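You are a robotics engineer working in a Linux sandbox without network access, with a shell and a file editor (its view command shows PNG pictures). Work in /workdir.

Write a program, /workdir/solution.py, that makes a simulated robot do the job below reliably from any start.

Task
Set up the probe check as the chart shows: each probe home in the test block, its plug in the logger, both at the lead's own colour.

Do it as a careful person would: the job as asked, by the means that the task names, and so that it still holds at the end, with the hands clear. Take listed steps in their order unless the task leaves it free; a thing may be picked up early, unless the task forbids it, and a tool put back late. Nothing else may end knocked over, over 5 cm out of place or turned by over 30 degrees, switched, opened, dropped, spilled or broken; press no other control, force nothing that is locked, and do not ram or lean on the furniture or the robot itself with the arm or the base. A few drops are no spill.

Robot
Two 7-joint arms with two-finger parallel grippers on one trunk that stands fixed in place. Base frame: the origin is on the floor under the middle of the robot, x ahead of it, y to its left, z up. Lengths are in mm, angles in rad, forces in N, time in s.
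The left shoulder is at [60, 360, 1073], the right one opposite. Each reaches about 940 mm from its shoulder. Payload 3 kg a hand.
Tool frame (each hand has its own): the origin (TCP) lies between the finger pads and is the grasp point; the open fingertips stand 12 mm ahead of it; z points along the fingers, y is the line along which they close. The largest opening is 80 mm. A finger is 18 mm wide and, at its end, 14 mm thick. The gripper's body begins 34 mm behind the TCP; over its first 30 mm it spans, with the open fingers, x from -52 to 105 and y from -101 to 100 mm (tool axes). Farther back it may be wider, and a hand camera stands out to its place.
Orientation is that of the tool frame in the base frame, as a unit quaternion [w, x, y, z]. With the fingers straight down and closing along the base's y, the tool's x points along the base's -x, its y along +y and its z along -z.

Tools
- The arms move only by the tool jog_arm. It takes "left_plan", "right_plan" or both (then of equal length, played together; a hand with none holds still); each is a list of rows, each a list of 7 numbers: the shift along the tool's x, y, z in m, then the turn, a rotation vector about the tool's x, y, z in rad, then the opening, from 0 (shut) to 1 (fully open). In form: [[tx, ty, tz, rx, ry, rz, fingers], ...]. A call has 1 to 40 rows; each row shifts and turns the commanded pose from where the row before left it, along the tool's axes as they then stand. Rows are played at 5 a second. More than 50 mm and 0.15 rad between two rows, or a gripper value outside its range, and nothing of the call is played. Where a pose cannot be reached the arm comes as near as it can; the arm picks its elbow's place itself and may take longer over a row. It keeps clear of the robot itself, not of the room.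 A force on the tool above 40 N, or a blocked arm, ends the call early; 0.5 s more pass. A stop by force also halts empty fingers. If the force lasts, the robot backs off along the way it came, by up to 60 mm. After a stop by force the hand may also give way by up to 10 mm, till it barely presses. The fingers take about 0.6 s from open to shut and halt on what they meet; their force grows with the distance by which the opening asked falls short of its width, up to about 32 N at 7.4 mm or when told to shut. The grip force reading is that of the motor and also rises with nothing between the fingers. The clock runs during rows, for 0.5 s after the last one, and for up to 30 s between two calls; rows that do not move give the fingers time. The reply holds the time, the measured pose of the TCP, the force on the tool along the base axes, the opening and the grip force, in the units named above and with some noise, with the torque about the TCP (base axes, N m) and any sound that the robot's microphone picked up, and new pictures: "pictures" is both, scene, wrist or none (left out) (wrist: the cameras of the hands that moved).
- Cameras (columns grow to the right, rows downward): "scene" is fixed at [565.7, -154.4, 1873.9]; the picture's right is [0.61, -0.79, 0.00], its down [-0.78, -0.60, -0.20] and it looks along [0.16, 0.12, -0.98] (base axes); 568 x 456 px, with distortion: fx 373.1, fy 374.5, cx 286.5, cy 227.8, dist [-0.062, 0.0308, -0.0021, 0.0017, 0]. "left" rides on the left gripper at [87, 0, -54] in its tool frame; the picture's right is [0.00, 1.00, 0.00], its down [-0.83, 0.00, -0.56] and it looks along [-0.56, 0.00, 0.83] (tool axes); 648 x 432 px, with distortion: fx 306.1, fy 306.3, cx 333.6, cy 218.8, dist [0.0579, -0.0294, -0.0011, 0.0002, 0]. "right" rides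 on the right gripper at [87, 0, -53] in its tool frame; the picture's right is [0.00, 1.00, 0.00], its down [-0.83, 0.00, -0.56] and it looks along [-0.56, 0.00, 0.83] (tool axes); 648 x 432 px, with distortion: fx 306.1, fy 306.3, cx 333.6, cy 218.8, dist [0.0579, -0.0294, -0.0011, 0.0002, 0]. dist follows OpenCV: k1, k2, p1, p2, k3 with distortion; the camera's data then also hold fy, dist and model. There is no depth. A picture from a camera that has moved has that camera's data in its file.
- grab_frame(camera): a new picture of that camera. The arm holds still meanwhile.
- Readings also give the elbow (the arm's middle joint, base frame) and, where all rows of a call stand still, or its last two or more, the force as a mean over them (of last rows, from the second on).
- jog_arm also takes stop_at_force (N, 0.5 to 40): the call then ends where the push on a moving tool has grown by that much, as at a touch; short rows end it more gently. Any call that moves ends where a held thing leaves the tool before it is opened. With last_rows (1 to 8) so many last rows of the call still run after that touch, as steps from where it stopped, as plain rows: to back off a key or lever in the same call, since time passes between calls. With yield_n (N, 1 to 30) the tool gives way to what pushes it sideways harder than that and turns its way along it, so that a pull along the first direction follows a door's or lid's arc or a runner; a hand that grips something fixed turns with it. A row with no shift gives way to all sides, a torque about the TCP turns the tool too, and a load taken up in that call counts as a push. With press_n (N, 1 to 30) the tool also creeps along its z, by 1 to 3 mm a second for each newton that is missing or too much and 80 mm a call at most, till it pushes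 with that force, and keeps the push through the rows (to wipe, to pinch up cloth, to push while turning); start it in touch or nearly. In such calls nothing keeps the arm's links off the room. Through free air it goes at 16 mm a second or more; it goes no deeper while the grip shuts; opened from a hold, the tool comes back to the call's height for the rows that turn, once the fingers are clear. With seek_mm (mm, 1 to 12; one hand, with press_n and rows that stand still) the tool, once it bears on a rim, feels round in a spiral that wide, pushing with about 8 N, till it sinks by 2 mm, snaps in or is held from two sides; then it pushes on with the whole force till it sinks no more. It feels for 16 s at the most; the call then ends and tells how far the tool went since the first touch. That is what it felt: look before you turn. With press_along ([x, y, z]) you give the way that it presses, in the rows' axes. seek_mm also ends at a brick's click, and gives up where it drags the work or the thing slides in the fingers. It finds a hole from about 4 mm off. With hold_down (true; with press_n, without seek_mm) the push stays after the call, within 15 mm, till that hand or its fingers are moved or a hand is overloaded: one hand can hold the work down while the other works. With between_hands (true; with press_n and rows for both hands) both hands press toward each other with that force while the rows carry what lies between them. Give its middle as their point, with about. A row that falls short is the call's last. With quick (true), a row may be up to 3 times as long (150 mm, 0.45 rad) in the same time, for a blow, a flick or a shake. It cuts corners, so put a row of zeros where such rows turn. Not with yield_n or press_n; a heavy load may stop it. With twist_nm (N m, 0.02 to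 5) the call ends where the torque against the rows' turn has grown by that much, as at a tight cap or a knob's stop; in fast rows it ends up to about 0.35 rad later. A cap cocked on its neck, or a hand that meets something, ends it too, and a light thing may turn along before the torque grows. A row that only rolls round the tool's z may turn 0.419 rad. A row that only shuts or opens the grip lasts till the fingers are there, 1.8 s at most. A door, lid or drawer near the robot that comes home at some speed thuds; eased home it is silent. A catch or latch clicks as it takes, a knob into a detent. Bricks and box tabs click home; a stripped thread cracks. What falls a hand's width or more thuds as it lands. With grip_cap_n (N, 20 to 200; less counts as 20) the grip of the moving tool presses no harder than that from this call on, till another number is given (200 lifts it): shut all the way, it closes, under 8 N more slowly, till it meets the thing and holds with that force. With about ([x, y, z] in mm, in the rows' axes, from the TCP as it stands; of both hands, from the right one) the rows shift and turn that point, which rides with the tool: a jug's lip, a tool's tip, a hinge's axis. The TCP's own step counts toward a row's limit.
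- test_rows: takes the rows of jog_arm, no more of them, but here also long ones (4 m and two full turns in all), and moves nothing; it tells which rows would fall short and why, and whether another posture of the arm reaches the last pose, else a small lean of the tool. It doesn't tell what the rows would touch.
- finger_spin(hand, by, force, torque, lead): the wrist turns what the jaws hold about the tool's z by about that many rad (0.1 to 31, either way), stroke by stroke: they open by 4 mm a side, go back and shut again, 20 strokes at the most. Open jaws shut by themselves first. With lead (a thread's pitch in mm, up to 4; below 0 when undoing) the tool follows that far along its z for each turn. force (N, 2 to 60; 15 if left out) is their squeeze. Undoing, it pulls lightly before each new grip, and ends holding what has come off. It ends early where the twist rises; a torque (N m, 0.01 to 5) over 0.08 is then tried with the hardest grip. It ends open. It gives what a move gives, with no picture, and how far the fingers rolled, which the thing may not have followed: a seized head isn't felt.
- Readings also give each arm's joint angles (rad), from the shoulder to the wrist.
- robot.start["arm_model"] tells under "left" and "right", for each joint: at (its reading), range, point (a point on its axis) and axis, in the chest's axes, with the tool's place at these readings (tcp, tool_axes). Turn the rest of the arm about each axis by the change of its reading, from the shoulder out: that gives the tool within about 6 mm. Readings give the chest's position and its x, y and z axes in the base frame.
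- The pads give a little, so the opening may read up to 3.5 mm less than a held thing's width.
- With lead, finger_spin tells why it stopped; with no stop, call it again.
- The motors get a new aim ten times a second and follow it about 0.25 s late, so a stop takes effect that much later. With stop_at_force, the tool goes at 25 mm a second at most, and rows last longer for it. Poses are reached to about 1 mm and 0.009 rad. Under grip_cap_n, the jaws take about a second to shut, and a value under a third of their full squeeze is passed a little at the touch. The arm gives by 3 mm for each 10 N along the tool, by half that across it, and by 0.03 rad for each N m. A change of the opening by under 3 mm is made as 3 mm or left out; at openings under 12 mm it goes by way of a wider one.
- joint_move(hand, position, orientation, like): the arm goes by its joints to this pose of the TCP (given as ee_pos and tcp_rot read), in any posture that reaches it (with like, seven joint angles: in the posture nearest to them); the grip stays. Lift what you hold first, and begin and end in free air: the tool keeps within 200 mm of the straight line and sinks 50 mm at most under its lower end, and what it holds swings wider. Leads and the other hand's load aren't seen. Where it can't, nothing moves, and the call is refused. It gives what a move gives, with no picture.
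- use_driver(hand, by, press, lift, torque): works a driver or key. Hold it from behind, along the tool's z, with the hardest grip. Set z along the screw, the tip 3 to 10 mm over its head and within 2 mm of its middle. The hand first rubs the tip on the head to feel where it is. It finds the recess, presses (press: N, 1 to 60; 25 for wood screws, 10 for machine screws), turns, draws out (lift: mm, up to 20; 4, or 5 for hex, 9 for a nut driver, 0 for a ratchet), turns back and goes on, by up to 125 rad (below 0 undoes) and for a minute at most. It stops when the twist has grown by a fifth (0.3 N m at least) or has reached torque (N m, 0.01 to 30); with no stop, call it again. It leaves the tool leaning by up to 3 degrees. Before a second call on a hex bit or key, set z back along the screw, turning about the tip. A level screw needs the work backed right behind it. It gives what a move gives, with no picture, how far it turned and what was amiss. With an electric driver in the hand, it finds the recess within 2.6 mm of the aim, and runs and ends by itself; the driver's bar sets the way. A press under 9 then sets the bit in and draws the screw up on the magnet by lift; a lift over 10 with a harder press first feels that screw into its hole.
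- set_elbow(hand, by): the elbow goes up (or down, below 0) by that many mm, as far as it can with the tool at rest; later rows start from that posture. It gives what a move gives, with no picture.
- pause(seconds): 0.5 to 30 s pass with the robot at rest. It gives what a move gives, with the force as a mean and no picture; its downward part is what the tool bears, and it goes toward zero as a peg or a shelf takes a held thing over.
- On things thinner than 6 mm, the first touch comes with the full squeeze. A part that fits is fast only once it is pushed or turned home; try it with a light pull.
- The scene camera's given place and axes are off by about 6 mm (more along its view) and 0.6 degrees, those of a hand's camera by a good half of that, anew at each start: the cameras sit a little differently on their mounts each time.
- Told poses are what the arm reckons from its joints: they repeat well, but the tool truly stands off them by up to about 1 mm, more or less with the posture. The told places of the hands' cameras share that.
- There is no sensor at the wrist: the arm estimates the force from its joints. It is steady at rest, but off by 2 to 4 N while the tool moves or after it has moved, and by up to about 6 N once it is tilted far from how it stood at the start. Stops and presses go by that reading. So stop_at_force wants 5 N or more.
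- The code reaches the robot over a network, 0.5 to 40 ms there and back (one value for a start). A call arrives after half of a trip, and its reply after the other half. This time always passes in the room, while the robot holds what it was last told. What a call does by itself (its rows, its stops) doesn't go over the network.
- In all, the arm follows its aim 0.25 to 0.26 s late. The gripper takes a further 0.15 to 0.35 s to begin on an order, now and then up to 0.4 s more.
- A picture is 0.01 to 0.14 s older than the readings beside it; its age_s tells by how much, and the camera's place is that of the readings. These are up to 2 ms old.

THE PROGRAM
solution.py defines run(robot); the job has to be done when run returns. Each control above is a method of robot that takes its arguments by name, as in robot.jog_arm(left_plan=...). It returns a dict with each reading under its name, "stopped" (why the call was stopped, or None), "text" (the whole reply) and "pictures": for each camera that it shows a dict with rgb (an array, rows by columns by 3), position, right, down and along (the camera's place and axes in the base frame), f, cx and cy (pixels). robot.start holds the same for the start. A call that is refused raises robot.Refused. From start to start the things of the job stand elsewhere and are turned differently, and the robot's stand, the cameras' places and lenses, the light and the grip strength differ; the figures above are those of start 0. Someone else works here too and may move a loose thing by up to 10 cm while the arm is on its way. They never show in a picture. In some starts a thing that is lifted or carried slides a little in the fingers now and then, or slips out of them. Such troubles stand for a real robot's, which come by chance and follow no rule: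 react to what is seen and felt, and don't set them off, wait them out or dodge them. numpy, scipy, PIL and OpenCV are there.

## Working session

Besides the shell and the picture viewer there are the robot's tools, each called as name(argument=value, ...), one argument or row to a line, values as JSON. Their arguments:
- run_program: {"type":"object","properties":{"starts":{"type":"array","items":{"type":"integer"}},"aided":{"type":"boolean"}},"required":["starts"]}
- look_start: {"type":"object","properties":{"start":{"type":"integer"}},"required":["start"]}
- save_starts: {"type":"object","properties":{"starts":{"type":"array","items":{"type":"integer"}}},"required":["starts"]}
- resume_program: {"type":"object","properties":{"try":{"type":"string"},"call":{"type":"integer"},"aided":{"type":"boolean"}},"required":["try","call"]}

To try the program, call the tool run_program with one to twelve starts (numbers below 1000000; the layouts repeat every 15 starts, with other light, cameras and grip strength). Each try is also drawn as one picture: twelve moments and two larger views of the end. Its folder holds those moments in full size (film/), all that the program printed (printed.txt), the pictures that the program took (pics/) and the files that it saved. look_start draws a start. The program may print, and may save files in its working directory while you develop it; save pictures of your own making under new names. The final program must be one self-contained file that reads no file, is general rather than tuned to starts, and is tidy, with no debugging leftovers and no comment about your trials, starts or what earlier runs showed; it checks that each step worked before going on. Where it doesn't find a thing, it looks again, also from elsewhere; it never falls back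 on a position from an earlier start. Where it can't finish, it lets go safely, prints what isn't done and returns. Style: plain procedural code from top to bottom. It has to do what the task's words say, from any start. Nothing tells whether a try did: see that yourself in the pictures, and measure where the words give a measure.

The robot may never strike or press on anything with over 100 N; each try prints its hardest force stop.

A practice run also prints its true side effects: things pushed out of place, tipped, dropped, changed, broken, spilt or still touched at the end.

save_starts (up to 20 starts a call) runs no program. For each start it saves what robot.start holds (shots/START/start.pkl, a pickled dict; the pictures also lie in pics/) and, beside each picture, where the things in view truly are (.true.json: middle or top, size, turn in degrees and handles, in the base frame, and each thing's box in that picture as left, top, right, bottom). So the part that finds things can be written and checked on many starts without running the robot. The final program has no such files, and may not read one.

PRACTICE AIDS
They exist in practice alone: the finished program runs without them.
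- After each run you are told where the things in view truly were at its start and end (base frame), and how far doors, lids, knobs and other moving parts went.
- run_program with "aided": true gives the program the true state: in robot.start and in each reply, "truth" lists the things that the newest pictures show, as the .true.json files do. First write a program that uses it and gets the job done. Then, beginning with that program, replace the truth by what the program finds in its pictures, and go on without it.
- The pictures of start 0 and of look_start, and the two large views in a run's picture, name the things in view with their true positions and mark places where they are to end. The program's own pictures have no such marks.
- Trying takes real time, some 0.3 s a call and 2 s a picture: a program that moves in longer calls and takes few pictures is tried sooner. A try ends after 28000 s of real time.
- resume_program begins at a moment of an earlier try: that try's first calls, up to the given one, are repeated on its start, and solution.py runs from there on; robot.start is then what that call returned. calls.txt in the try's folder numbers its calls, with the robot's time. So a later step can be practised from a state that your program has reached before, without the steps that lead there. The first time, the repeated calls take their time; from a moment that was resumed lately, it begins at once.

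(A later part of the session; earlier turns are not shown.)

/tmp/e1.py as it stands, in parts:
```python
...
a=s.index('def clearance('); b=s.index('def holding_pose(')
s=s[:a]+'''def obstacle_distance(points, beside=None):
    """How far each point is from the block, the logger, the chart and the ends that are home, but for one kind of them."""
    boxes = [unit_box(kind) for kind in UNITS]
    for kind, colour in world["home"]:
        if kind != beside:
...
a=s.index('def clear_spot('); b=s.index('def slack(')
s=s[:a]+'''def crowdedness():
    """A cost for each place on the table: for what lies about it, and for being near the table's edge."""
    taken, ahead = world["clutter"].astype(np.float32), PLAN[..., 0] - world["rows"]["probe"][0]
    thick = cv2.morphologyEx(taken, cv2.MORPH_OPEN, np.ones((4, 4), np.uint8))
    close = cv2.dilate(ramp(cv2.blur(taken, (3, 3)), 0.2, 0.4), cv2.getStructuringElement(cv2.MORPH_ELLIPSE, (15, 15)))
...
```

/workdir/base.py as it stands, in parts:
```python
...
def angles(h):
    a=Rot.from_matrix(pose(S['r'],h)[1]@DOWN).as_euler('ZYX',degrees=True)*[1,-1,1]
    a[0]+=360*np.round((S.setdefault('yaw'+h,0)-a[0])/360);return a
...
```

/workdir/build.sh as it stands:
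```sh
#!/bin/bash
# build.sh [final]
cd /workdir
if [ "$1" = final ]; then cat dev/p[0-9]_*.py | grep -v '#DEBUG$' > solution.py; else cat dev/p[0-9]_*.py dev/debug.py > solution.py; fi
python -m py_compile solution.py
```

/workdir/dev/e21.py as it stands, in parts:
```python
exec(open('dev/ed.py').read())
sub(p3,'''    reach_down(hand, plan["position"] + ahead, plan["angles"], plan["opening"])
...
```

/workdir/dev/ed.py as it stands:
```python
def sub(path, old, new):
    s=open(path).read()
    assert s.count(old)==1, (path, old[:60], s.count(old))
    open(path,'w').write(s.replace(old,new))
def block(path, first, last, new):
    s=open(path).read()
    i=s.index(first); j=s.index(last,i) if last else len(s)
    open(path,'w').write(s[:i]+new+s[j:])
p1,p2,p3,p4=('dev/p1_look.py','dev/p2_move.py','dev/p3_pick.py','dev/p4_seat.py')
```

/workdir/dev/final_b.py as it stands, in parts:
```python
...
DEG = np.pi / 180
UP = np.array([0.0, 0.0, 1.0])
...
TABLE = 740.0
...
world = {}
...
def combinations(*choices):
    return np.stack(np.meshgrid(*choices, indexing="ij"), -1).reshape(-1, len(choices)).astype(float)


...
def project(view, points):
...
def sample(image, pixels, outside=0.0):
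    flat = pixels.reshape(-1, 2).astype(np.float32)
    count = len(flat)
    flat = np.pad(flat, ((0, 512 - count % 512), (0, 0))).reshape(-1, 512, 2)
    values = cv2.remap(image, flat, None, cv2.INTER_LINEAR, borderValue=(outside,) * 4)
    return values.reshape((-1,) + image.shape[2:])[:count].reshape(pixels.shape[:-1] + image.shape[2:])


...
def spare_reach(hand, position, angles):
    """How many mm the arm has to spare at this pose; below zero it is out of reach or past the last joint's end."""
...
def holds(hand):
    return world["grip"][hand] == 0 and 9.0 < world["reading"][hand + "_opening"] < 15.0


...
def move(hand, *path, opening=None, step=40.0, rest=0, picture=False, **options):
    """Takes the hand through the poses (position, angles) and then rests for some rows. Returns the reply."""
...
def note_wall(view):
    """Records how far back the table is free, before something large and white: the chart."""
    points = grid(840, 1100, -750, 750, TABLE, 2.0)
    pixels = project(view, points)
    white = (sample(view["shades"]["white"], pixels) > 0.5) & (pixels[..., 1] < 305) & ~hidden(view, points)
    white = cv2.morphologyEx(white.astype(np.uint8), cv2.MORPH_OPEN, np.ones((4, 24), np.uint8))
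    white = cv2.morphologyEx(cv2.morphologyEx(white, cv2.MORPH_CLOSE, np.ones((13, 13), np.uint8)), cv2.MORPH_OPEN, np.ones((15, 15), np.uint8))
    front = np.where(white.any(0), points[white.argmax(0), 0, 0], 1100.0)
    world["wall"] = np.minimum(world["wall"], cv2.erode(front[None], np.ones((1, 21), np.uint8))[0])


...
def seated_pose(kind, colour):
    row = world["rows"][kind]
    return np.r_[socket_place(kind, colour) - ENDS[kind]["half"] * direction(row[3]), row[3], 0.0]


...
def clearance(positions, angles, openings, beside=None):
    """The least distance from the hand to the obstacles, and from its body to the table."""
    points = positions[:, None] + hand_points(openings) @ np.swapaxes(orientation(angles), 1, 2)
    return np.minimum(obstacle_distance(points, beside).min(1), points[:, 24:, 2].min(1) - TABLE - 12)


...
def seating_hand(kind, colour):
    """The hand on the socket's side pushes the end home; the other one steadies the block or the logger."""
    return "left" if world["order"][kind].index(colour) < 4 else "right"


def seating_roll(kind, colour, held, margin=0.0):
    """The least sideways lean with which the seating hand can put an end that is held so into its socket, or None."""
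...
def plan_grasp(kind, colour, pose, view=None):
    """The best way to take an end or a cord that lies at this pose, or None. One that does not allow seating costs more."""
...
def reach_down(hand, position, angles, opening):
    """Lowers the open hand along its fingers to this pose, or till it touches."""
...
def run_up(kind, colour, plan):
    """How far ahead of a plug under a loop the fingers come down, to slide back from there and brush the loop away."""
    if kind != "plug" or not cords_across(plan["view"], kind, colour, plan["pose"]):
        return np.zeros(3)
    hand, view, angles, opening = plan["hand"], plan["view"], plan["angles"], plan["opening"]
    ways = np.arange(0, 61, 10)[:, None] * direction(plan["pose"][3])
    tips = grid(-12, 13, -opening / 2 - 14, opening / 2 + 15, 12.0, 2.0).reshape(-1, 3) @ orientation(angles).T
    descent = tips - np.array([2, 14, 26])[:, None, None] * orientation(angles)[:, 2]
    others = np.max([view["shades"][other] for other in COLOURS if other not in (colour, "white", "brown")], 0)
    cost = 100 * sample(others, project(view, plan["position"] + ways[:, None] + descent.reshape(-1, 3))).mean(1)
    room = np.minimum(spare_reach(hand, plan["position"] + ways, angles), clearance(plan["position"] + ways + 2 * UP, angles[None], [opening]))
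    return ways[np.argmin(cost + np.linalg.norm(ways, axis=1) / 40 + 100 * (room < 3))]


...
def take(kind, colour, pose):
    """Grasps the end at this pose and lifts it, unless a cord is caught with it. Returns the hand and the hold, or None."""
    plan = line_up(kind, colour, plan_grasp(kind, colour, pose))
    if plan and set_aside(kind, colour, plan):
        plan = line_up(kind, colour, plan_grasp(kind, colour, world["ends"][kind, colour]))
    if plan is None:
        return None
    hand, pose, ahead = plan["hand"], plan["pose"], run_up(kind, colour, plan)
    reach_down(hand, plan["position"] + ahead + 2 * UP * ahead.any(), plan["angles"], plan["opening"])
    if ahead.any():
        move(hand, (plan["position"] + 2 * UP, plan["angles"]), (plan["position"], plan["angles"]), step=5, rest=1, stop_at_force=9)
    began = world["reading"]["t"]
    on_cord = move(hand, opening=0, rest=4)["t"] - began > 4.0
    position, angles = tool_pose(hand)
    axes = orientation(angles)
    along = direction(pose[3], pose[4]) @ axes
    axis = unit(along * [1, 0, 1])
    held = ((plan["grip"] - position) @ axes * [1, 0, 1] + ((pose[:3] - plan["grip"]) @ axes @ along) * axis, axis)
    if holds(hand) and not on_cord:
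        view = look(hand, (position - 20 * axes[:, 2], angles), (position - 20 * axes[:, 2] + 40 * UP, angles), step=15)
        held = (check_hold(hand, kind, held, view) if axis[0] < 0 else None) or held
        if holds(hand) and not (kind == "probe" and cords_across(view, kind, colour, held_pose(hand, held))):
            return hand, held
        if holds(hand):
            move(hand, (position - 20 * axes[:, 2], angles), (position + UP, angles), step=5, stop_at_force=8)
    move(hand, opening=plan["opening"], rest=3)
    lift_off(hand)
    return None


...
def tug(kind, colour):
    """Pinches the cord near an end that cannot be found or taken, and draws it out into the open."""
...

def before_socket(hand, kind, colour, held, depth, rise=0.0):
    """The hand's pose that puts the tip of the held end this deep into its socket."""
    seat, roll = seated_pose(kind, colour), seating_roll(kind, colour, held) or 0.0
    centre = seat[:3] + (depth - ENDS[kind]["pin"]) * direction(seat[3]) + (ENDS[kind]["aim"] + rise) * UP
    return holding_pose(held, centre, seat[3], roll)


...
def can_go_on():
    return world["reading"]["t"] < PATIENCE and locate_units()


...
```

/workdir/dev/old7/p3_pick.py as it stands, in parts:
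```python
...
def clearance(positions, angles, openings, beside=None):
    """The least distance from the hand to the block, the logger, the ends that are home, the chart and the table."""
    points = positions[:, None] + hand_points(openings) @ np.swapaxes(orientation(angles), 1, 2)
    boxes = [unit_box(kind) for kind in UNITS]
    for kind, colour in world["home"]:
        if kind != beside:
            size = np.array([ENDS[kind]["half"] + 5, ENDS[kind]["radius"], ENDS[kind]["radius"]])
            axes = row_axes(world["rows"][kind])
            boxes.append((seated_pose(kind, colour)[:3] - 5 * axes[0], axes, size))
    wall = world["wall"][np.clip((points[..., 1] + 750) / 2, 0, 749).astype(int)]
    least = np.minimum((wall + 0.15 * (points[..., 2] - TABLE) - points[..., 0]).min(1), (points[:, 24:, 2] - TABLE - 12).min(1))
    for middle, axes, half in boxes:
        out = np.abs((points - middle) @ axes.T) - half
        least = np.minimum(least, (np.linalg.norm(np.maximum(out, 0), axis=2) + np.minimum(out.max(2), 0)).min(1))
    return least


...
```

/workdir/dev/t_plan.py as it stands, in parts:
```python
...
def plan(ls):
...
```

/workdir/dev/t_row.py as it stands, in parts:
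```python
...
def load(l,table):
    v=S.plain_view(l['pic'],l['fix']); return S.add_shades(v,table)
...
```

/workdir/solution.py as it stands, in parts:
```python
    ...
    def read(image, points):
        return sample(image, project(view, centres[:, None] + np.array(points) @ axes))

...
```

```bash
cd /workdir && awk 'length>130 {print NR": "length": "$0}' solution.py | cut -c1-200; python - <<'EOF'
import ast,collections
src=open('solution.py').read(); t=ast.parse(src)
names=collections.Counter(n.id for n in ast.walk(t) if isinstance(n,ast.Name) and isinstance(n.ctx,ast.Load))
for n in t.body:
    if isinstance(n,ast.FunctionDef):
        if not names[n.name]: print('unused fn',n.name)
        st={x.id for x in ast.walk(n) if isinstance(x,ast.Name) and isinstance(x.ctx,ast.Store)}|{a.arg for a in n.args.args}
        ld={x.id for x in ast.walk(n) if isinstance(x,ast.Name) and isinstance(x.ctx,ast.Load)}
        if st-ld-{'_'}: print(n.name,'unused',st-ld)
    if isinstance(n,ast.Assign):
        for x in n.targets:
            if not names[x.id]: print('unused const',x.id)
import builtins
defined={n.name for n in t.body if isinstance(n,ast.FunctionDef)}|{x.id for x in ast.walk(t) if isinstance(x,ast.Name) and isinstance(x.ctx,ast.Store)}|{a.arg for a in ast.walk(t) if isinstance(a,ast.arg)}|{n.name for n in ast.walk(t) if isinstance(n,ast.FunctionDef)}|set(dir(builtins))|{'np','cv2','Rotation','linear_sum_assignment','refusal'}
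print(set(names)-defined)
EOF
```

```text
437: 131:     trials = combinations([-0.7, 0, 0.7], np.arange(-12, 12.1, 0.4), np.arange(-9, 9.1, 3), [0], np.array([-22, -10, 0, 10]) * DEG)
640: 144:     white = cv2.morphologyEx(cv2.morphologyEx(white, cv2.MORPH_CLOSE, np.ones((13, 13), np.uint8)), cv2.MORPH_OPEN, np.ones((15, 15), np.uint8))
750: 133:     least = world["wall"][np.clip((points[..., 1] + 750) / 2, 0, 749).astype(int)] + 0.15 * (points[..., 2] - TABLE) - points[..., 0]
931: 143:     room = np.minimum(spare_reach(hand, plan["position"] + ways, angles), clearance(plan["position"] + ways + 2 * UP, angles[None], [opening]))
967: 132:         move(hand, (plan["position"] + 2 * UP, plan["angles"]), (plan["position"], plan["angles"]), step=5, rest=1, stop_at_force=9)
1244: 131:     return world["located"] and holds(hand) and hand == seating_hand(kind, colour) and seating_roll(kind, colour, held) is not None
1402: 138:         at_socket = (kind, colour) in world["ends"] and np.linalg.norm((world["ends"][kind, colour] - seated_pose(kind, colour))[:3]) < 42
1412: 132:             if misses and can_go_on() and (misses > 1 or pose is None or not plan_grasp(kind, colour, world["ends"][kind, colour])):
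before_socket unused {'hand'}
unused fn run
set()
```

```bash
cd /workdir && cat > /tmp/e.py <<'EOF'
exec(open('dev/ed.py').read())
import re
sub(p1,'''    trials = combinations([-0.7, 0, 0.7], np.arange(-12, 12.1, 0.4), np.arange(-9, 9.1, 3), [0], np.array([-22, -10, 0, 10]) * DEG)
''','''    tilts = np.array([-22, -10, 0, 10]) * DEG
    trials = combinations([-0.7, 0, 0.7], np.arange(-12, 12.1, 0.4), np.arange(-9, 9.1, 3), [0], tilts)
''')
sub(p3,'''    white = cv2.morphologyEx(white.astype(np.uint8), cv2.MORPH_OPEN, np.ones((4, 24), np.uint8))
    white = cv2.morphologyEx(cv2.morphologyEx(white, cv2.MORPH_CLOSE, np.ones((13, 13), np.uint8)), cv2.MORPH_OPEN, np.ones((15, 15), np.uint8))
''','''    for operation, size in ((cv2.MORPH_OPEN, (4, 24)), (cv2.MORPH_CLOSE, (13, 13)), (cv2.MORPH_OPEN, (15, 15))):
        white = cv2.morphologyEx(white.astype(np.uint8), operation, np.ones(size, np.uint8))
''')
sub(p3,'''    least = world["wall"][np.clip((points[..., 1] + 750) / 2, 0, 749).astype(int)] + 0.15 * (points[..., 2] - TABLE) - points[..., 0]
''','''    wall = world["wall"][np.clip((points[..., 1] + 750) / 2, 0, 749).astype(int)]
    least = wall + 0.15 * (points[..., 2] - TABLE) - points[..., 0]
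''')
sub(p3,'''    cost = 100 * sample(others, project(view, plan["position"] + ways[:, None] + descent.reshape(-1, 3))).mean(1)
    room = np.minimum(spare_reach(hand, plan["position"] + ways, angles), clearance(plan["position"] + ways + 2 * UP, angles[None], [opening]))
''','''    places = plan["position"] + ways
    cost = 100 * sample(others, project(view, places[:, None] + descent.reshape(-1, 3))).mean(1)
    room = np.minimum(spare_reach(hand, places, angles), clearance(places + 2 * UP, angles[None], [opening]))
''')
sub(p3,'''    hand, pose, ahead = plan["hand"], plan["pose"], run_up(kind, colour, plan)
    reach_down(hand, plan["position"] + ahead + 2 * UP * ahead.any(), plan["angles"], plan["opening"])
    if ahead.any():
        move(hand, (plan["position"] + 2 * UP, plan["angles"]), (plan["position"], plan["angles"]), step=5, rest=1, stop_at_force=9)
''','''    hand, pose, position, angles = (plan[key] for key in ("hand", "pose", "position", "angles"))
    ahead = run_up(kind, colour, plan)
    reach_down(hand, position + ahead + 2 * UP * ahead.any(), angles, plan["opening"])
    if ahead.any():
        move(hand, (position + 2 * UP, angles), (position, angles), step=5, rest=1, stop_at_force=9)
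''')
sub(p4,'''    return world["located"] and holds(hand) and hand == seating_hand(kind, colour) and seating_roll(kind, colour, held) is not None
''','''    ready = world["located"] and holds(hand) and hand == seating_hand(kind, colour)
    return ready and seating_roll(kind, colour, held) is not None
''')
sub(p4,'''        at_socket = (kind, colour) in world["ends"] and np.linalg.norm((world["ends"][kind, colour] - seated_pose(kind, colour))[:3]) < 42
''','''        last = world["ends"].get((kind, colour))
        at_socket = last is not None and np.linalg.norm((last - seated_pose(kind, colour))[:3]) < 42
''')
sub(p4,'''            if misses and can_go_on() and (misses > 1 or pose is None or not plan_grasp(kind, colour, world["ends"][kind, colour])):
                tug(kind, colour)
''','''            if misses and can_go_on():
                if misses > 1 or pose is None or not plan_grasp(kind, colour, world["ends"][kind, colour]):
                    tug(kind, colour)
''')
s=open(p4).read()
print(s.count('before_socket(hand, '))
open(p4,'w').write(s.replace('before_socket(hand, ','before_socket('))
EOF
python /tmp/e.py && grep -n "before_socket" dev/*.py | grep -v final_ | cut -c1-170 && ./build.sh final && diff dev/final_b.py solution.py | grep -c '^[<>]' && awk 'length>130' solution.py | wc -l && python -c "
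import ast;ast.parse(open('/workdir/solution.py').read())"
```

```text
6
dev/e20.py:36:    high, socket = before_socket(hand, kind, colour, held, -30, 65), socket_place("probe", colour)
dev/p4_seat.py:212:def before_socket(kind, colour, held, depth, rise=0.0):
dev/p4_seat.py:253:    high, socket = before_socket(kind, colour, held, -30, 65), socket_place("probe", colour)
dev/p4_seat.py:288:    path = [before_socket(kind, colour, held, -24, rise) for rise in (25, 0)]
dev/p4_seat.py:289:    path = (path if tip_offset(hand, kind, colour, held)[2] > 25 else []) + [before_socket(kind, colour, held, -15)]
dev/p4_seat.py:300:                else before_socket(kind, colour, held, -12)]
dev/p4_seat.py:382:        position, angles = before_socket(kind, colour, planned_hold(0.0, 12 * DEG), ENDS[kind]["pin"] - out, rise)
45
0
```

```bash
cd /workdir && cp solution.py dev/final_b.py && cp dev/p[1-4]_*.py dev/old11/ && md5sum solution.py
```

```text
b9555087feeeb19b1d46de5d96fc68cf  solution.py
```

run_program(
  starts=[133,134,135,121,122,123,124,125,126,127,130,131],
)

```text
start 133: the program ran to its end; ended at 1531 s after 590 calls; force stops 1, the hardest at 40 N; side effects: none; picture: runs/033_start133/film.png
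truly, at the start (base frame, mm): red lead middle [765.0, 270.0, 743.0]; red probe middle [727.0, 142.0, 747.0], turned -9.0 degrees; red plug middle [768.0, 156.0, 746.0], turned -9.0 degrees; blue lead middle [832.0, -492.0, 743.0]; blue probe middle [821.0, -359.0, 747.0], turned 177.0 degrees; blue plug middle [858.0, -382.0, 746.0], turned -3.0 degrees; green lead middle [573.0, 137.0, 743.0]; green probe middle [572.0, 4.0, 747.0], turned -171.0 degrees; green plug middle [610.0, 30.0, 746.0], turned 9.0 degrees; yellow lead middle [643.0, -507.0, 743.0]; yellow probe middle [645.0, -373.0, 747.0], turned 171.0 degrees; yellow plug middle [679.0, -399.0, 746.0], turned -9.0 degrees; white lead middle [840.0, 291.0, 743.0]; white probe middle [813.0, 160.0, 747.0], turned 177.0 degrees; white plug middle [856.0, 178.0, 746.0], turned -3.0 degrees; brown lead middle [721.0, -462.0, 743.0]
truly, at the end (base frame, mm): red lead middle [620.0, 51.0, 767.0]; red probe middle [656.0, 3.0, 762.0], turned 88.0 degrees; red plug middle [754.0, 5.0, 820.0], turned 90.0 degrees; blue lead middle [631.0, 28.0, 768.0]; blue probe middle [653.0, -29.0, 762.0], turned 87.0 degrees; blue plug middle [752.0, -27.0, 820.0], turned 88.0 degrees; green lead middle [615.0, -13.0, 771.0]; green probe middle [653.0, -61.0, 762.0], turned -94.0 degrees; green plug middle [750.0, -59.0, 820.0], turned 90.0 degrees; yellow lead middle [625.0, -32.0, 775.0]; yellow probe middle [651.0, -93.0, 762.0], turned 87.0 degrees; yellow plug middle [749.0, -91.0, 820.0], turned 89.0 degrees; white lead middle [613.0, -167.0, 776.0]; white probe middle [649.0, -125.0, 762.0], turned 87.0 degrees; white plug middle [748.0, -123.0, 820.0], turned 87.0 degrees; brown lead middle [609.0, -198.0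, 774.0]
All probes and plugs are home.

start 134: the program ran to its end; ended at 1589 s after 607 calls; force stops 0; side effects: none; picture: runs/033_start134/film.png
truly, at the start (base frame, mm): red lead middle [745.0, 396.0, 743.0]; red probe middle [718.0, 265.0, 747.0], turned -3.0 degrees; red plug middle [758.0, 283.0, 746.0], turned -3.0 degrees; blue lead middle [880.0, -293.0, 743.0]; blue probe middle [865.0, -161.0, 747.0], turned 178.0 degrees; blue plug middle [903.0, -182.0, 746.0], turned -2.0 degrees; green lead middle [576.0, 434.0, 743.0]; green probe middle [542.0, 305.0, 747.0], turned 174.0 degrees; green plug middle [586.0, 321.0, 746.0], turned -6.0 degrees; yellow lead middle [637.0, -354.0, 743.0]; yellow probe middle [649.0, -220.0, 747.0], turned 167.0 degrees; yellow plug middle [680.0, -251.0, 746.0], turned -16.0 degrees; white lead middle [858.0, 401.0, 743.0]; white probe middle [840.0, 269.0, 747.0], turned -178.0 degrees; white plug middle [882.0, 290.0, 746.0], turned 1.0 degrees; brown lead middle [735.0, -323.0, 743.0]
truly, at the end (base frame, mm): red lead middle [639.0, 131.0, 793.0]; red probe middle [675.0, 152.0, 762.0], turned 91.0 degrees; red plug middle [752.0, 165.0, 820.0], turned 96.0 degrees; blue lead middle [635.0, 181.0, 766.0]; blue probe middle [674.0, 120.0, 762.0], turned 89.0 degrees; blue plug middle [751.0, 133.0, 820.0], turned 89.0 degrees; green lead middle [622.0, 109.0, 774.0]; green probe middle [674.0, 88.0, 762.0], turned -90.0 degrees; green plug middle [751.0, 101.0, 820.0], turned -92.0 degrees; yellow lead middle [626.0, 116.0, 774.0]; yellow probe middle [674.0, 56.0, 762.0], turned 90.0 degrees; yellow plug middle [751.0, 69.0, 820.0], turned 90.0 degrees; white lead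 middle [630.0, -24.0, 780.0]; white probe middle [673.0, 24.0, 762.0], turned 89.0 degrees; white plug middle [750.0, 37.0, 820.0], turned 89.0 degrees; brown lead middle [622.0, -46.0, 773.0]
All probes and plugs are home.

start 135: the program ran to its end; ended at 1725 s after 646 calls; force stops 1, the hardest at 40 N; side effects: none; picture: runs/033_start135/film.png
truly, at the start (base frame, mm): red lead middle [753.0, 320.0, 743.0]; red probe middle [718.0, 191.0, 747.0], turned -7.0 degrees; red plug middle [759.0, 206.0, 746.0], turned -7.0 degrees; blue lead middle [903.0, -278.0, 743.0]; blue probe middle [884.0, -146.0, 747.0], turned -179.0 degrees; blue plug middle [922.0, -167.0, 746.0], turned 0.0 degrees; green lead middle [545.0, 278.0, 743.0]; green probe middle [570.0, 146.0, 747.0], turned -160.0 degrees; green plug middle [602.0, 180.0, 746.0], turned 20.0 degrees; yellow lead middle [681.0, -386.0, 743.0]; yellow probe middle [644.0, -258.0, 747.0], turned -170.0 degrees; yellow plug middle [685.0, -273.0, 746.0], turned -176.0 degrees; white lead middle [847.0, 341.0, 743.0]; white probe middle [880.0, 212.0, 747.0], turned -157.0 degrees; white plug middle [911.0, 247.0, 746.0], turned 23.0 degrees; brown lead middle [739.0, -379.0, 743.0]
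truly, at the end (base frame, mm): red lead middle [602.0, 138.0, 767.0]; red probe middle [654.0, 99.0, 762.0], turned 93.0 degrees; red plug middle [737.0, 106.0, 820.0], turned -92.0 degrees; blue lead middle [605.0, 85.0, 782.0]; blue probe middle [655.0, 67.0, 762.0], turned -88.0 degrees; blue plug middle [738.0, 74.0, 820.0], turned -88.0 degrees; green lead middle [602.0, 75.0, 770.0]; green probe middle [656.0, 35.0, 762.0], turned -89.0 degrees; green plug middle [740.0, 42.0, 820.0], turned 100.0 degrees; yellow lead middle [612.0, 56.0, 772.0]; yellow probe middle [657.0, 3.0, 762.0], turned 92.0 degrees; yellow plug middle [741.0, 10.0, 820.0], turned 92.0 degrees; white lead middle [630.0, -88.0, 778.0]; white probe middle [658.0, -29.0, 762.0], turned 92.0 degrees; white plug middle [742.0, -22.0, 820.0], turned 91.0 degrees; brown lead middle [617.0, -109.0, 772.0]
All probes and plugs are home.

start 121: the program ran to its end; ended at 1577 s after 603 calls; force stops 0; side effects: none; picture: runs/033_start121/film.png
truly, at the start (base frame, mm): red lead middle [738.0, 347.0, 743.0]; red probe middle [732.0, 214.0, 747.0], turned 5.0 degrees; red plug middle [768.0, 238.0, 746.0], turned 5.0 degrees; blue lead middle [797.0, -369.0, 743.0]; blue probe middle [830.0, -240.0, 747.0], turned 158.0 degrees; blue plug middle [858.0, -273.0, 746.0], turned -22.0 degrees; green lead middle [562.0, 364.0, 743.0]; green probe middle [567.0, 230.0, 747.0], turned -169.0 degrees; green plug middle [604.0, 259.0, 746.0], turned 11.0 degrees; yellow lead middle [664.0, -366.0, 743.0]; yellow probe middle [640.0, -235.0, 747.0], turned -176.0 degrees; yellow plug middle [679.0, -253.0, 746.0], turned 4.0 degrees; white lead middle [895.0,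 375.0, 743.0]; white probe middle [846.0, 252.0, 747.0], turned 165.0 degrees; white plug middle [893.0, 261.0, 746.0], turned -15.0 degrees; brown lead middle [723.0, -389.0, 743.0]
truly, at the end (base frame, mm): red lead middle [615.0, 148.0, 768.0]; red probe middle [665.0, 112.0, 762.0], turned 91.0 degrees; red plug middle [744.0, 102.0, 820.0], turned -96.0 degrees; blue lead middle [625.0, 128.0, 769.0]; blue probe middle [665.0, 80.0, 762.0], turned 91.0 degrees; blue plug middle [743.0, 70.0, 820.0], turned 89.0 degrees; green lead middle [613.0, 87.0, 773.0]; green probe middle [665.0, 48.0, 762.0], turned -91.0 degrees; green plug middle [743.0, 38.0, 820.0], turned 93.0 degrees; yellow lead middle [616.0, 60.0, 779.0]; yellow probe middle [664.0, 16.0, 762.0], turned 90.0 degrees; yellow plug middle [742.0, 6.0, 820.0], turned 90.0 degrees; white lead middle [620.0, -71.0, 771.0]; white probe middle [665.0, -16.0, 762.0], turned 90.0 degrees; white plug middle [741.0, -26.0, 820.0], turned 84.0 degrees; brown lead middle [609.0, -96.0, 771.0]
All probes and plugs are home.

start 122: the program ran to its end; ended at 1531 s after 594 calls; force stops 0; side effects: none; picture: runs/033_start122/film.png
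truly, at the start (base frame, mm): red lead middle [762.0, 364.0, 743.0]; red probe middle [730.0, 235.0, 747.0], turned -6.0 degrees; red plug middle [770.0, 251.0, 746.0], turned -6.0 degrees; blue lead middle [832.0, -366.0, 743.0]; blue probe middle [826.0, -233.0, 747.0], turned 174.0 degrees; blue plug middle [862.0, -257.0, 746.0], turned -6.0 degrees; green lead middle [534.0, 311.0, 743.0]; green probe middle [550.0, 178.0, 747.0], turned -164.0 degrees; green plug middle [583.0, 209.0, 746.0], turned -164.0 degrees; yellow lead middle [630.0, -251.0, 743.0]; yellow probe middle [601.0, -121.0, 747.0], turned -176.0 degrees; yellow plug middle [641.0, -138.0, 746.0], turned 4.0 degrees; white lead middle [877.0, 364.0, 743.0]; white probe middle [862.0, 232.0, 747.0], turned -177.0 degrees; white plug middle [903.0, 254.0, 746.0], turned 3.0 degrees; brown lead middle [750.0, -361.0, 743.0]
truly, at the end (base frame, mm): red lead middle [608.0, 149.0, 767.0]; red probe middle [662.0, 106.0, 762.0], turned 92.0 degrees; red plug middle [743.0, 121.0, 820.0], turned 97.0 degrees; blue lead middle [624.0, 133.0, 768.0]; blue probe middle [663.0, 74.0, 762.0], turned 91.0 degrees; blue plug middle [744.0, 89.0, 820.0], turned 93.0 degrees; green lead middle [611.0, 88.0, 772.0]; green probe middle [663.0, 42.0, 762.0], turned -90.0 degrees; green plug middle [746.0, 57.0, 820.0], turned 95.0 degrees; yellow lead middle [611.0, 59.0, 778.0]; yellow probe middle [664.0, 10.0, 762.0], turned 92.0 degrees; yellow plug middle [747.0, 25.0, 820.0], turned 94.0 degrees; white lead middle [629.0, -72.0, 784.0]; white probe middle [665.0, -22.0, 762.0], turned 91.0 degrees; white plug middle [749.0, -7.0, 820.0], turned 93.0 degrees; brown lead middle [622.0, -96.0,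 773.0]
All probes and plugs are home.

start 123: the program ran to its end; ended at 1581 s after 610 calls; force stops 0; side effects: none; picture: runs/033_start123/film.png
truly, at the start (base frame, mm): red lead middle [753.0, 487.0, 743.0]; red probe middle [720.0, 357.0, 747.0], turned -6.0 degrees; red plug middle [761.0, 373.0, 746.0], turned -6.0 degrees; blue lead middle [902.0, -289.0, 743.0]; blue probe middle [840.0, -171.0, 747.0], turned -160.0 degrees; blue plug middle [883.0, -178.0, 746.0], turned 19.0 degrees; green lead middle [564.0, 408.0, 743.0]; green probe middle [560.0, 275.0, 747.0], turned -172.0 degrees; green plug middle [599.0, 300.0, 746.0], turned 7.0 degrees; yellow lead middle [608.0, -260.0, 743.0]; yellow probe middle [650.0, -133.0, 747.0], turned 154.0 degrees; yellow plug middle [676.0, -168.0, 746.0], turned -26.0 degrees; white lead middle [872.0, 484.0, 743.0]; white probe middle [813.0, 365.0, 747.0], turned 160.0 degrees; white plug middle [860.0, 369.0, 746.0], turned -20.0 degrees; brown lead middle [760.0, -302.0, 743.0]
truly, at the end (base frame, mm): red lead middle [631.0, 261.0, 766.0]; red probe middle [667.0, 202.0, 762.0], turned 90.0 degrees; red plug middle [760.0, 219.0, 820.0], turned 89.0 degrees; blue lead middle [629.0, 231.0, 770.0]; blue probe middle [666.0, 170.0, 762.0], turned 90.0 degrees; blue plug middle [757.0, 187.0, 820.0], turned 89.0 degrees; green lead middle [620.0, 192.0, 771.0]; green probe middle [664.0, 138.0, 762.0], turned -93.0 degrees; green plug middle [757.0, 155.0, 820.0], turned 89.0 degrees; yellow lead middle [623.0, 163.0, 773.0]; yellow probe middle [664.0, 106.0, 762.0], turned -90.0 degrees; yellow plug middle [755.0, 123.0, 820.0], turned -95.0 degrees; white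 lead middle [640.0, 24.0, 780.0]; white probe middle [663.0, 74.0, 762.0], turned 89.0 degrees; white plug middle [753.0, 91.0, 820.0], turned 86.0 degrees; brown lead middle [623.0, 3.0, 776.0]
All probes and plugs are home.

start 124: the program ran to its end; ended at 1578 s after 591 calls; force stops 0; side effects: none; picture: runs/033_start124/film.png
truly, at the start (base frame, mm): red lead middle [746.0, 356.0, 743.0]; red probe middle [722.0, 225.0, 747.0], turned -2.0 degrees; red plug middle [762.0, 244.0, 746.0], turned -2.0 degrees; blue lead middle [895.0, -388.0, 743.0]; blue probe middle [869.0, -258.0, 747.0], turned -177.0 degrees; blue plug middle [908.0, -276.0, 746.0], turned 3.0 degrees; green lead middle [591.0, 322.0, 743.0]; green probe middle [567.0, 191.0, 747.0], turned 179.0 degrees; green plug middle [610.0, 210.0, 746.0], turned -1.0 degrees; yellow lead middle [631.0, -406.0, 743.0]; yellow probe middle [664.0, -277.0, 747.0], turned 157.0 degrees; yellow plug middle [692.0, -310.0, 746.0], turned -23.0 degrees; white lead middle [846.0, 361.0, 743.0]; white probe middle [852.0, 228.0, 747.0], turned -168.0 degrees; white plug middle [889.0, 256.0, 746.0], turned 12.0 degrees; brown lead middle [817.0, -320.0, 743.0]
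truly, at the end (base frame, mm): red lead middle [596.0, 139.0, 768.0]; red probe middle [652.0, 95.0, 762.0], turned 94.0 degrees; red plug middle [736.0, 124.0, 820.0], turned 96.0 degrees; blue lead middle [614.0, 127.0, 767.0]; blue probe middle [654.0, 63.0, 762.0], turned 93.0 degrees; blue plug middle [737.0, 92.0, 820.0], turned 94.0 degrees; green lead middle [601.0, 78.0, 770.0]; green probe middle [656.0, 31.0, 762.0], turned -88.0 degrees; green plug middle [739.0, 60.0, 820.0], turned 95.0 degrees; yellow lead middle [607.0, 60.0, 773.0]; yellow probe middle [657.0, -1.0, 762.0], turned 94.0 degrees; yellow plug middle [741.0, 28.0, 820.0], turned 94.0 degrees; white lead middle [631.0, -79.0, 778.0]; white probe middle [659.0, -33.0, 762.0], turned 93.0 degrees; white plug middle [743.0, -4.0, 820.0], turned 92.0 degrees; brown lead middle [622.0, -102.0, 773.0]
All probes and plugs are home.

start 125: the program ran to its end; ended at 2079 s after 732 calls; force stops 0; side effects: none; picture: runs/033_start125/film.png
truly, at the start (base frame, mm): red lead middle [742.0, 376.0, 743.0]; red probe middle [723.0, 244.0, 747.0], turned 0.0 degrees; red plug middle [762.0, 264.0, 746.0], turned 0.0 degrees; blue lead middle [890.0, -357.0, 743.0]; blue probe middle [890.0, -223.0, 747.0], turned 172.0 degrees; blue plug middle [925.0, -249.0, 746.0], turned -8.0 degrees; green lead middle [558.0, 340.0, 743.0]; green probe middle [547.0, 206.0, 747.0], turned -176.0 degrees; green plug middle [587.0, 230.0, 746.0], turned 4.0 degrees; yellow lead middle [669.0, -358.0, 743.0]; yellow probe middle [650.0, -226.0, 747.0], turned -180.0 degrees; yellow plug middle [688.0, -246.0, 746.0], turned 0.0 degrees; white lead middle [827.0, 351.0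, 743.0]; white probe middle [819.0, 218.0, 747.0], turned -174.0 degrees; white plug middle [859.0, 242.0, 746.0], turned 6.0 degrees; brown lead middle [730.0, -377.0, 743.0]
truly, at the end (base frame, mm): red lead middle [618.0, 159.0, 766.0]; red probe middle [657.0, 105.0, 762.0], turned 93.0 degrees; red plug middle [751.0, 122.0, 820.0], turned -96.0 degrees; blue lead middle [621.0, 128.0, 780.0]; blue probe middle [658.0, 73.0, 762.0], turned -88.0 degrees; blue plug middle [749.0, 90.0, 820.0], turned -94.0 degrees; green lead middle [617.0, 97.0, 768.0]; green probe middle [659.0, 41.0, 762.0], turned -89.0 degrees; green plug middle [747.0, 58.0, 820.0], turned 88.0 degrees; yellow lead middle [616.0, 71.0, 772.0]; yellow probe middle [659.0, 9.0, 762.0], turned 92.0 degrees; yellow plug middle [744.0, 26.0, 820.0], turned 87.0 degrees; white lead middle [628.0, -71.0, 779.0]; white probe middle [661.0, -23.0, 762.0], turned 91.0 degrees; white plug middle [742.0, -6.0, 820.0], turned 82.0 degrees; brown lead middle [616.0, -93.0, 772.0]
All probes and plugs are home.

start 126: the program ran to its end; ended at 1558 s after 598 calls; force stops 1, the hardest at 40 N; side effects: none; picture: runs/033_start126/film.png
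truly, at the start (base frame, mm): red lead middle [738.0, 326.0, 743.0]; red probe middle [722.0, 194.0, 747.0], turned 0.0 degrees; red plug middle [760.0, 215.0, 746.0], turned -180.0 degrees; blue lead middle [808.0, -398.0, 743.0]; blue probe middle [818.0, -265.0, 747.0], turned 169.0 degrees; blue plug middle [853.0, -294.0, 746.0], turned 167.0 degrees; green lead middle [593.0, 251.0, 743.0]; green probe middle [564.0, 121.0, 747.0], turned 177.0 degrees; green plug middle [607.0, 139.0, 746.0], turned -3.0 degrees; yellow lead middle [652.0, -420.0, 743.0]; yellow probe middle [650.0, -287.0, 747.0], turned 173.0 degrees; yellow plug middle [686.0, -312.0, 746.0], turned -7.0 degrees; white lead middle [800.0, 344.0, 743.0]; white probe middle [807.0, 209.0, 747.0], turned -166.0 degrees; white plug middle [843.0, 239.0, 746.0], turned 14.0 degrees; brown lead middle [761.0, -403.0, 743.0]
truly, at the end (base frame, mm): red lead middle [635.0, 103.0, 767.0]; red probe middle [684.0, 48.0, 762.0], turned 92.0 degrees; red plug middle [754.0, 60.0, 820.0], turned -97.0 degrees; blue lead middle [643.0, 77.0, 766.0]; blue probe middle [684.0, 16.0, 762.0], turned 90.0 degrees; blue plug middle [754.0, 28.0, 820.0], turned 91.0 degrees; green lead middle [625.0, 30.0, 769.0]; green probe middle [683.0, -16.0, 762.0], turned -91.0 degrees; green plug middle [755.0, -4.0, 820.0], turned 98.0 degrees; yellow lead middle [629.0, 6.0, 776.0]; yellow probe middle [684.0, -48.0, 762.0], turned 91.0 degrees; yellow plug middle [755.0, -36.0, 820.0], turned 91.0 degrees; white lead middle [628.0, -49.0, 801.0]; white probe middle [685.0, -80.0, 762.0], turned 90.0 degrees; white plug middle [755.0, -68.0, 820.0], turned 91.0 degrees; brown lead middle [646.0, -94.0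, 798.0]
All probes and plugs are home.

start 127: the program ran to its end; ended at 1513 s after 588 calls; force stops 0; side effects: none; picture: runs/033_start127/film.png
truly, at the start (base frame, mm): red lead middle [731.0, 441.0, 743.0]; red probe middle [726.0, 307.0, 747.0], turned 6.0 degrees; red plug middle [762.0, 332.0, 746.0], turned 6.0 degrees; blue lead middle [818.0, -259.0, 743.0]; blue probe middle [865.0, -134.0, 747.0], turned 151.0 degrees; blue plug middle [888.0, -170.0, 746.0], turned -29.0 degrees; green lead middle [594.0, 431.0, 743.0]; green probe middle [563.0, 301.0, 747.0], turned 176.0 degrees; green plug middle [607.0, 318.0, 746.0], turned -4.0 degrees; yellow lead middle [627.0, -115.0, 743.0]; yellow probe middle [565.0, 3.0, 747.0], turned -166.0 degrees; yellow plug middle [606.0, -7.0, 746.0], turned 14.0 degrees; white lead middle [874.0, 488.0, 743.0]; white probe middle [839.0, 359.0, 747.0], turned 174.0 degrees; white plug middle [883.0, 374.0, 746.0], turned -6.0 degrees; brown lead middle [706.0, -248.0, 744.0]
truly, at the end (base frame, mm): red lead middle [606.0, 232.0, 768.0]; red probe middle [661.0, 198.0, 762.0], turned 93.0 degrees; red plug middle [743.0, 211.0, 820.0], turned 97.0 degrees; blue lead middle [624.0, 222.0, 768.0]; blue probe middle [662.0, 166.0, 762.0], turned 92.0 degrees; blue plug middle [745.0, 179.0, 820.0], turned 95.0 degrees; green lead middle [608.0, 175.0, 775.0]; green probe middle [664.0, 134.0, 762.0], turned -89.0 degrees; green plug middle [748.0, 147.0, 820.0], turned 97.0 degrees; yellow lead middle [613.0, 152.0, 775.0]; yellow probe middle [665.0, 102.0, 762.0], turned 92.0 degrees; yellow plug middle [750.0, 115.0, 820.0], turned 95.0 degrees; white lead middle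 [643.0, 12.0, 778.0]; white probe middle [666.0, 70.0, 762.0], turned 92.0 degrees; white plug middle [753.0, 83.0, 820.0], turned 94.0 degrees; brown lead middle [630.0, 1.0, 778.0]
All probes and plugs are home.

start 130: the program ran to its end; ended at 1649 s after 666 calls; force stops 9, the hardest at 40 N; side effects: none; picture: runs/033_start130/film.png
truly, at the start (base frame, mm): red lead middle [755.0, 314.0, 744.0]; red probe middle [719.0, 185.0, 747.0], turned 170.0 degrees; red plug middle [759.0, 202.0, 746.0], turned 179.0 degrees; blue lead middle [887.0, -389.0, 743.0]; blue probe middle [883.0, -256.0, 747.0], turned 174.0 degrees; blue plug middle [919.0, -281.0, 746.0], turned -6.0 degrees; green lead middle [571.0, 260.0, 743.0]; green probe middle [542.0, 129.0, 747.0], turned 176.0 degrees; green plug middle [585.0, 147.0, 746.0], turned -4.0 degrees; yellow lead middle [651.0, -363.0, 743.0]; yellow probe middle [637.0, -230.0, 747.0], turned 178.0 degrees; yellow plug middle [674.0, -252.0, 746.0], turned -2.0 degrees; white lead middle [794.0, 298.0, 743.0]; white probe middle [819.0, 164.0, 747.0], turned -160.0 degrees; white plug middle [850.0, 202.0, 746.0], turned 14.0 degrees; brown lead middle [771.0, -441.0, 743.0]
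truly, at the end (base frame, mm): red lead middle [619.0, 99.0, 768.0]; red probe middle [691.0, 62.0, 762.0], turned -94.0 degrees; red plug middle [746.0, 66.0, 820.0], turned -95.0 degrees; blue lead middle [631.0, 78.0, 769.0]; blue probe middle [690.0, 30.0, 762.0], turned 86.0 degrees; blue plug middle [746.0, 34.0, 820.0], turned 84.0 degrees; green lead middle [618.0, 41.0, 769.0]; green probe middle [688.0, -2.0, 762.0], turned -95.0 degrees; green plug middle [743.0, 2.0, 820.0], turned -104.0 degrees; yellow lead middle [622.0, 18.0, 777.0]; yellow probe middle [687.0, -34.0, 762.0], turned 87.0 degrees; yellow plug middle [743.0, -30.0, 820.0], turned 161.0 degrees; white lead middle [608.0, -79.0, 810.0]; white probe middle [684.0, -66.0, 762.0], turned 87.0 degrees; white plug middle [741.0, -62.0, 820.0], turned 87.0 degrees; brown lead middle [615.0, -135.0, 772.0]
All probes and plugs are home.

start 131: the program ran to its end; ended at 1515 s after 570 calls; force stops 0; side effects: none; picture: runs/033_start131/film.png
truly, at the start (base frame, mm): red lead middle [746.0, 342.0, 743.0]; red probe middle [722.0, 211.0, 747.0], turned -2.0 degrees; red plug middle [761.0, 230.0, 746.0], turned -3.0 degrees; blue lead middle [837.0, -395.0, 743.0]; blue probe middle [813.0, -264.0, 747.0], turned -177.0 degrees; blue plug middle [852.0, -283.0, 746.0], turned 3.0 degrees; green lead middle [590.0, 240.0, 743.0]; green probe middle [568.0, 109.0, 747.0], turned 177.0 degrees; green plug middle [612.0, 127.0, 746.0], turned -3.0 degrees; yellow lead middle [612.0, -243.0, 743.0]; yellow probe middle [606.0, -108.0, 747.0], turned 162.0 degrees; yellow plug middle [636.0, -140.0, 746.0], turned -18.0 degrees; white lead middle [821.0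, 379.0, 743.0]; white probe middle [796.0, 248.0, 747.0], turned 178.0 degrees; white plug middle [839.0, 267.0, 746.0], turned -2.0 degrees; brown lead middle [756.0, -369.0, 743.0]
truly, at the end (base frame, mm): red lead middle [643.0, 121.0, 795.0]; red probe middle [662.0, 105.0, 762.0], turned 92.0 degrees; red plug middle [746.0, 116.0, 820.0], turned 103.0 degrees; blue lead middle [602.0, 98.0, 801.0]; blue probe middle [663.0, 73.0, 762.0], turned 91.0 degrees; blue plug middle [747.0, 84.0, 820.0], turned 91.0 degrees; green lead middle [600.0, 74.0, 790.0]; green probe middle [663.0, 41.0, 762.0], turned -91.0 degrees; green plug middle [748.0, 52.0, 820.0], turned 93.0 degrees; yellow lead middle [616.0, 56.0, 770.0]; yellow probe middle [664.0, 9.0, 762.0], turned 90.0 degrees; yellow plug middle [749.0, 20.0, 820.0], turned 92.0 degrees; white lead middle [630.0, -75.0, 780.0]; white probe middle [664.0, -23.0, 762.0], turned 90.0 degrees; white plug middle [750.0, -12.0, 820.0], turned 91.0 degrees; brown lead middle [621.0, -98.0, 773.0]
All probes and plugs are home.
```

```bash
cd /workdir; head -5 runs/033_start130/calls.txt | cut -c1-300; grep -n -i "stop" runs/033_start130/calls.txt | grep -v "stop_at_force" | cut -c1-200 | head -20; ls runs/033_start130/pics | head -5; ls runs/033_start130/pics | wc -l; python - <<'EOF'
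import json,glob
for s in (10,):
    for f in glob.glob(f'shots/{s}/pics/*scene*.true.json')+glob.glob(f'shots/{s}/*scene*.true.json'):
        d=json.load(open(f)); d=d if isinstance(d,list) else d.get('things',d)
        print([ (t['name'],t.get('centre') or t.get('top')) for t in d if 'lead' not in t['name'] and 'probe' not in t['name'] and 'plug' not in t['name']])
EOF
```

```text
1 2.2 s jog_arm
2 4.7 s jog_arm
3 11.4 s jog_arm
4 13.5 s jog_arm
5 16.1 s jog_arm
000_left.json
000_left.png
000_right.json
000_right.png
000_scene.json
362
[]
```

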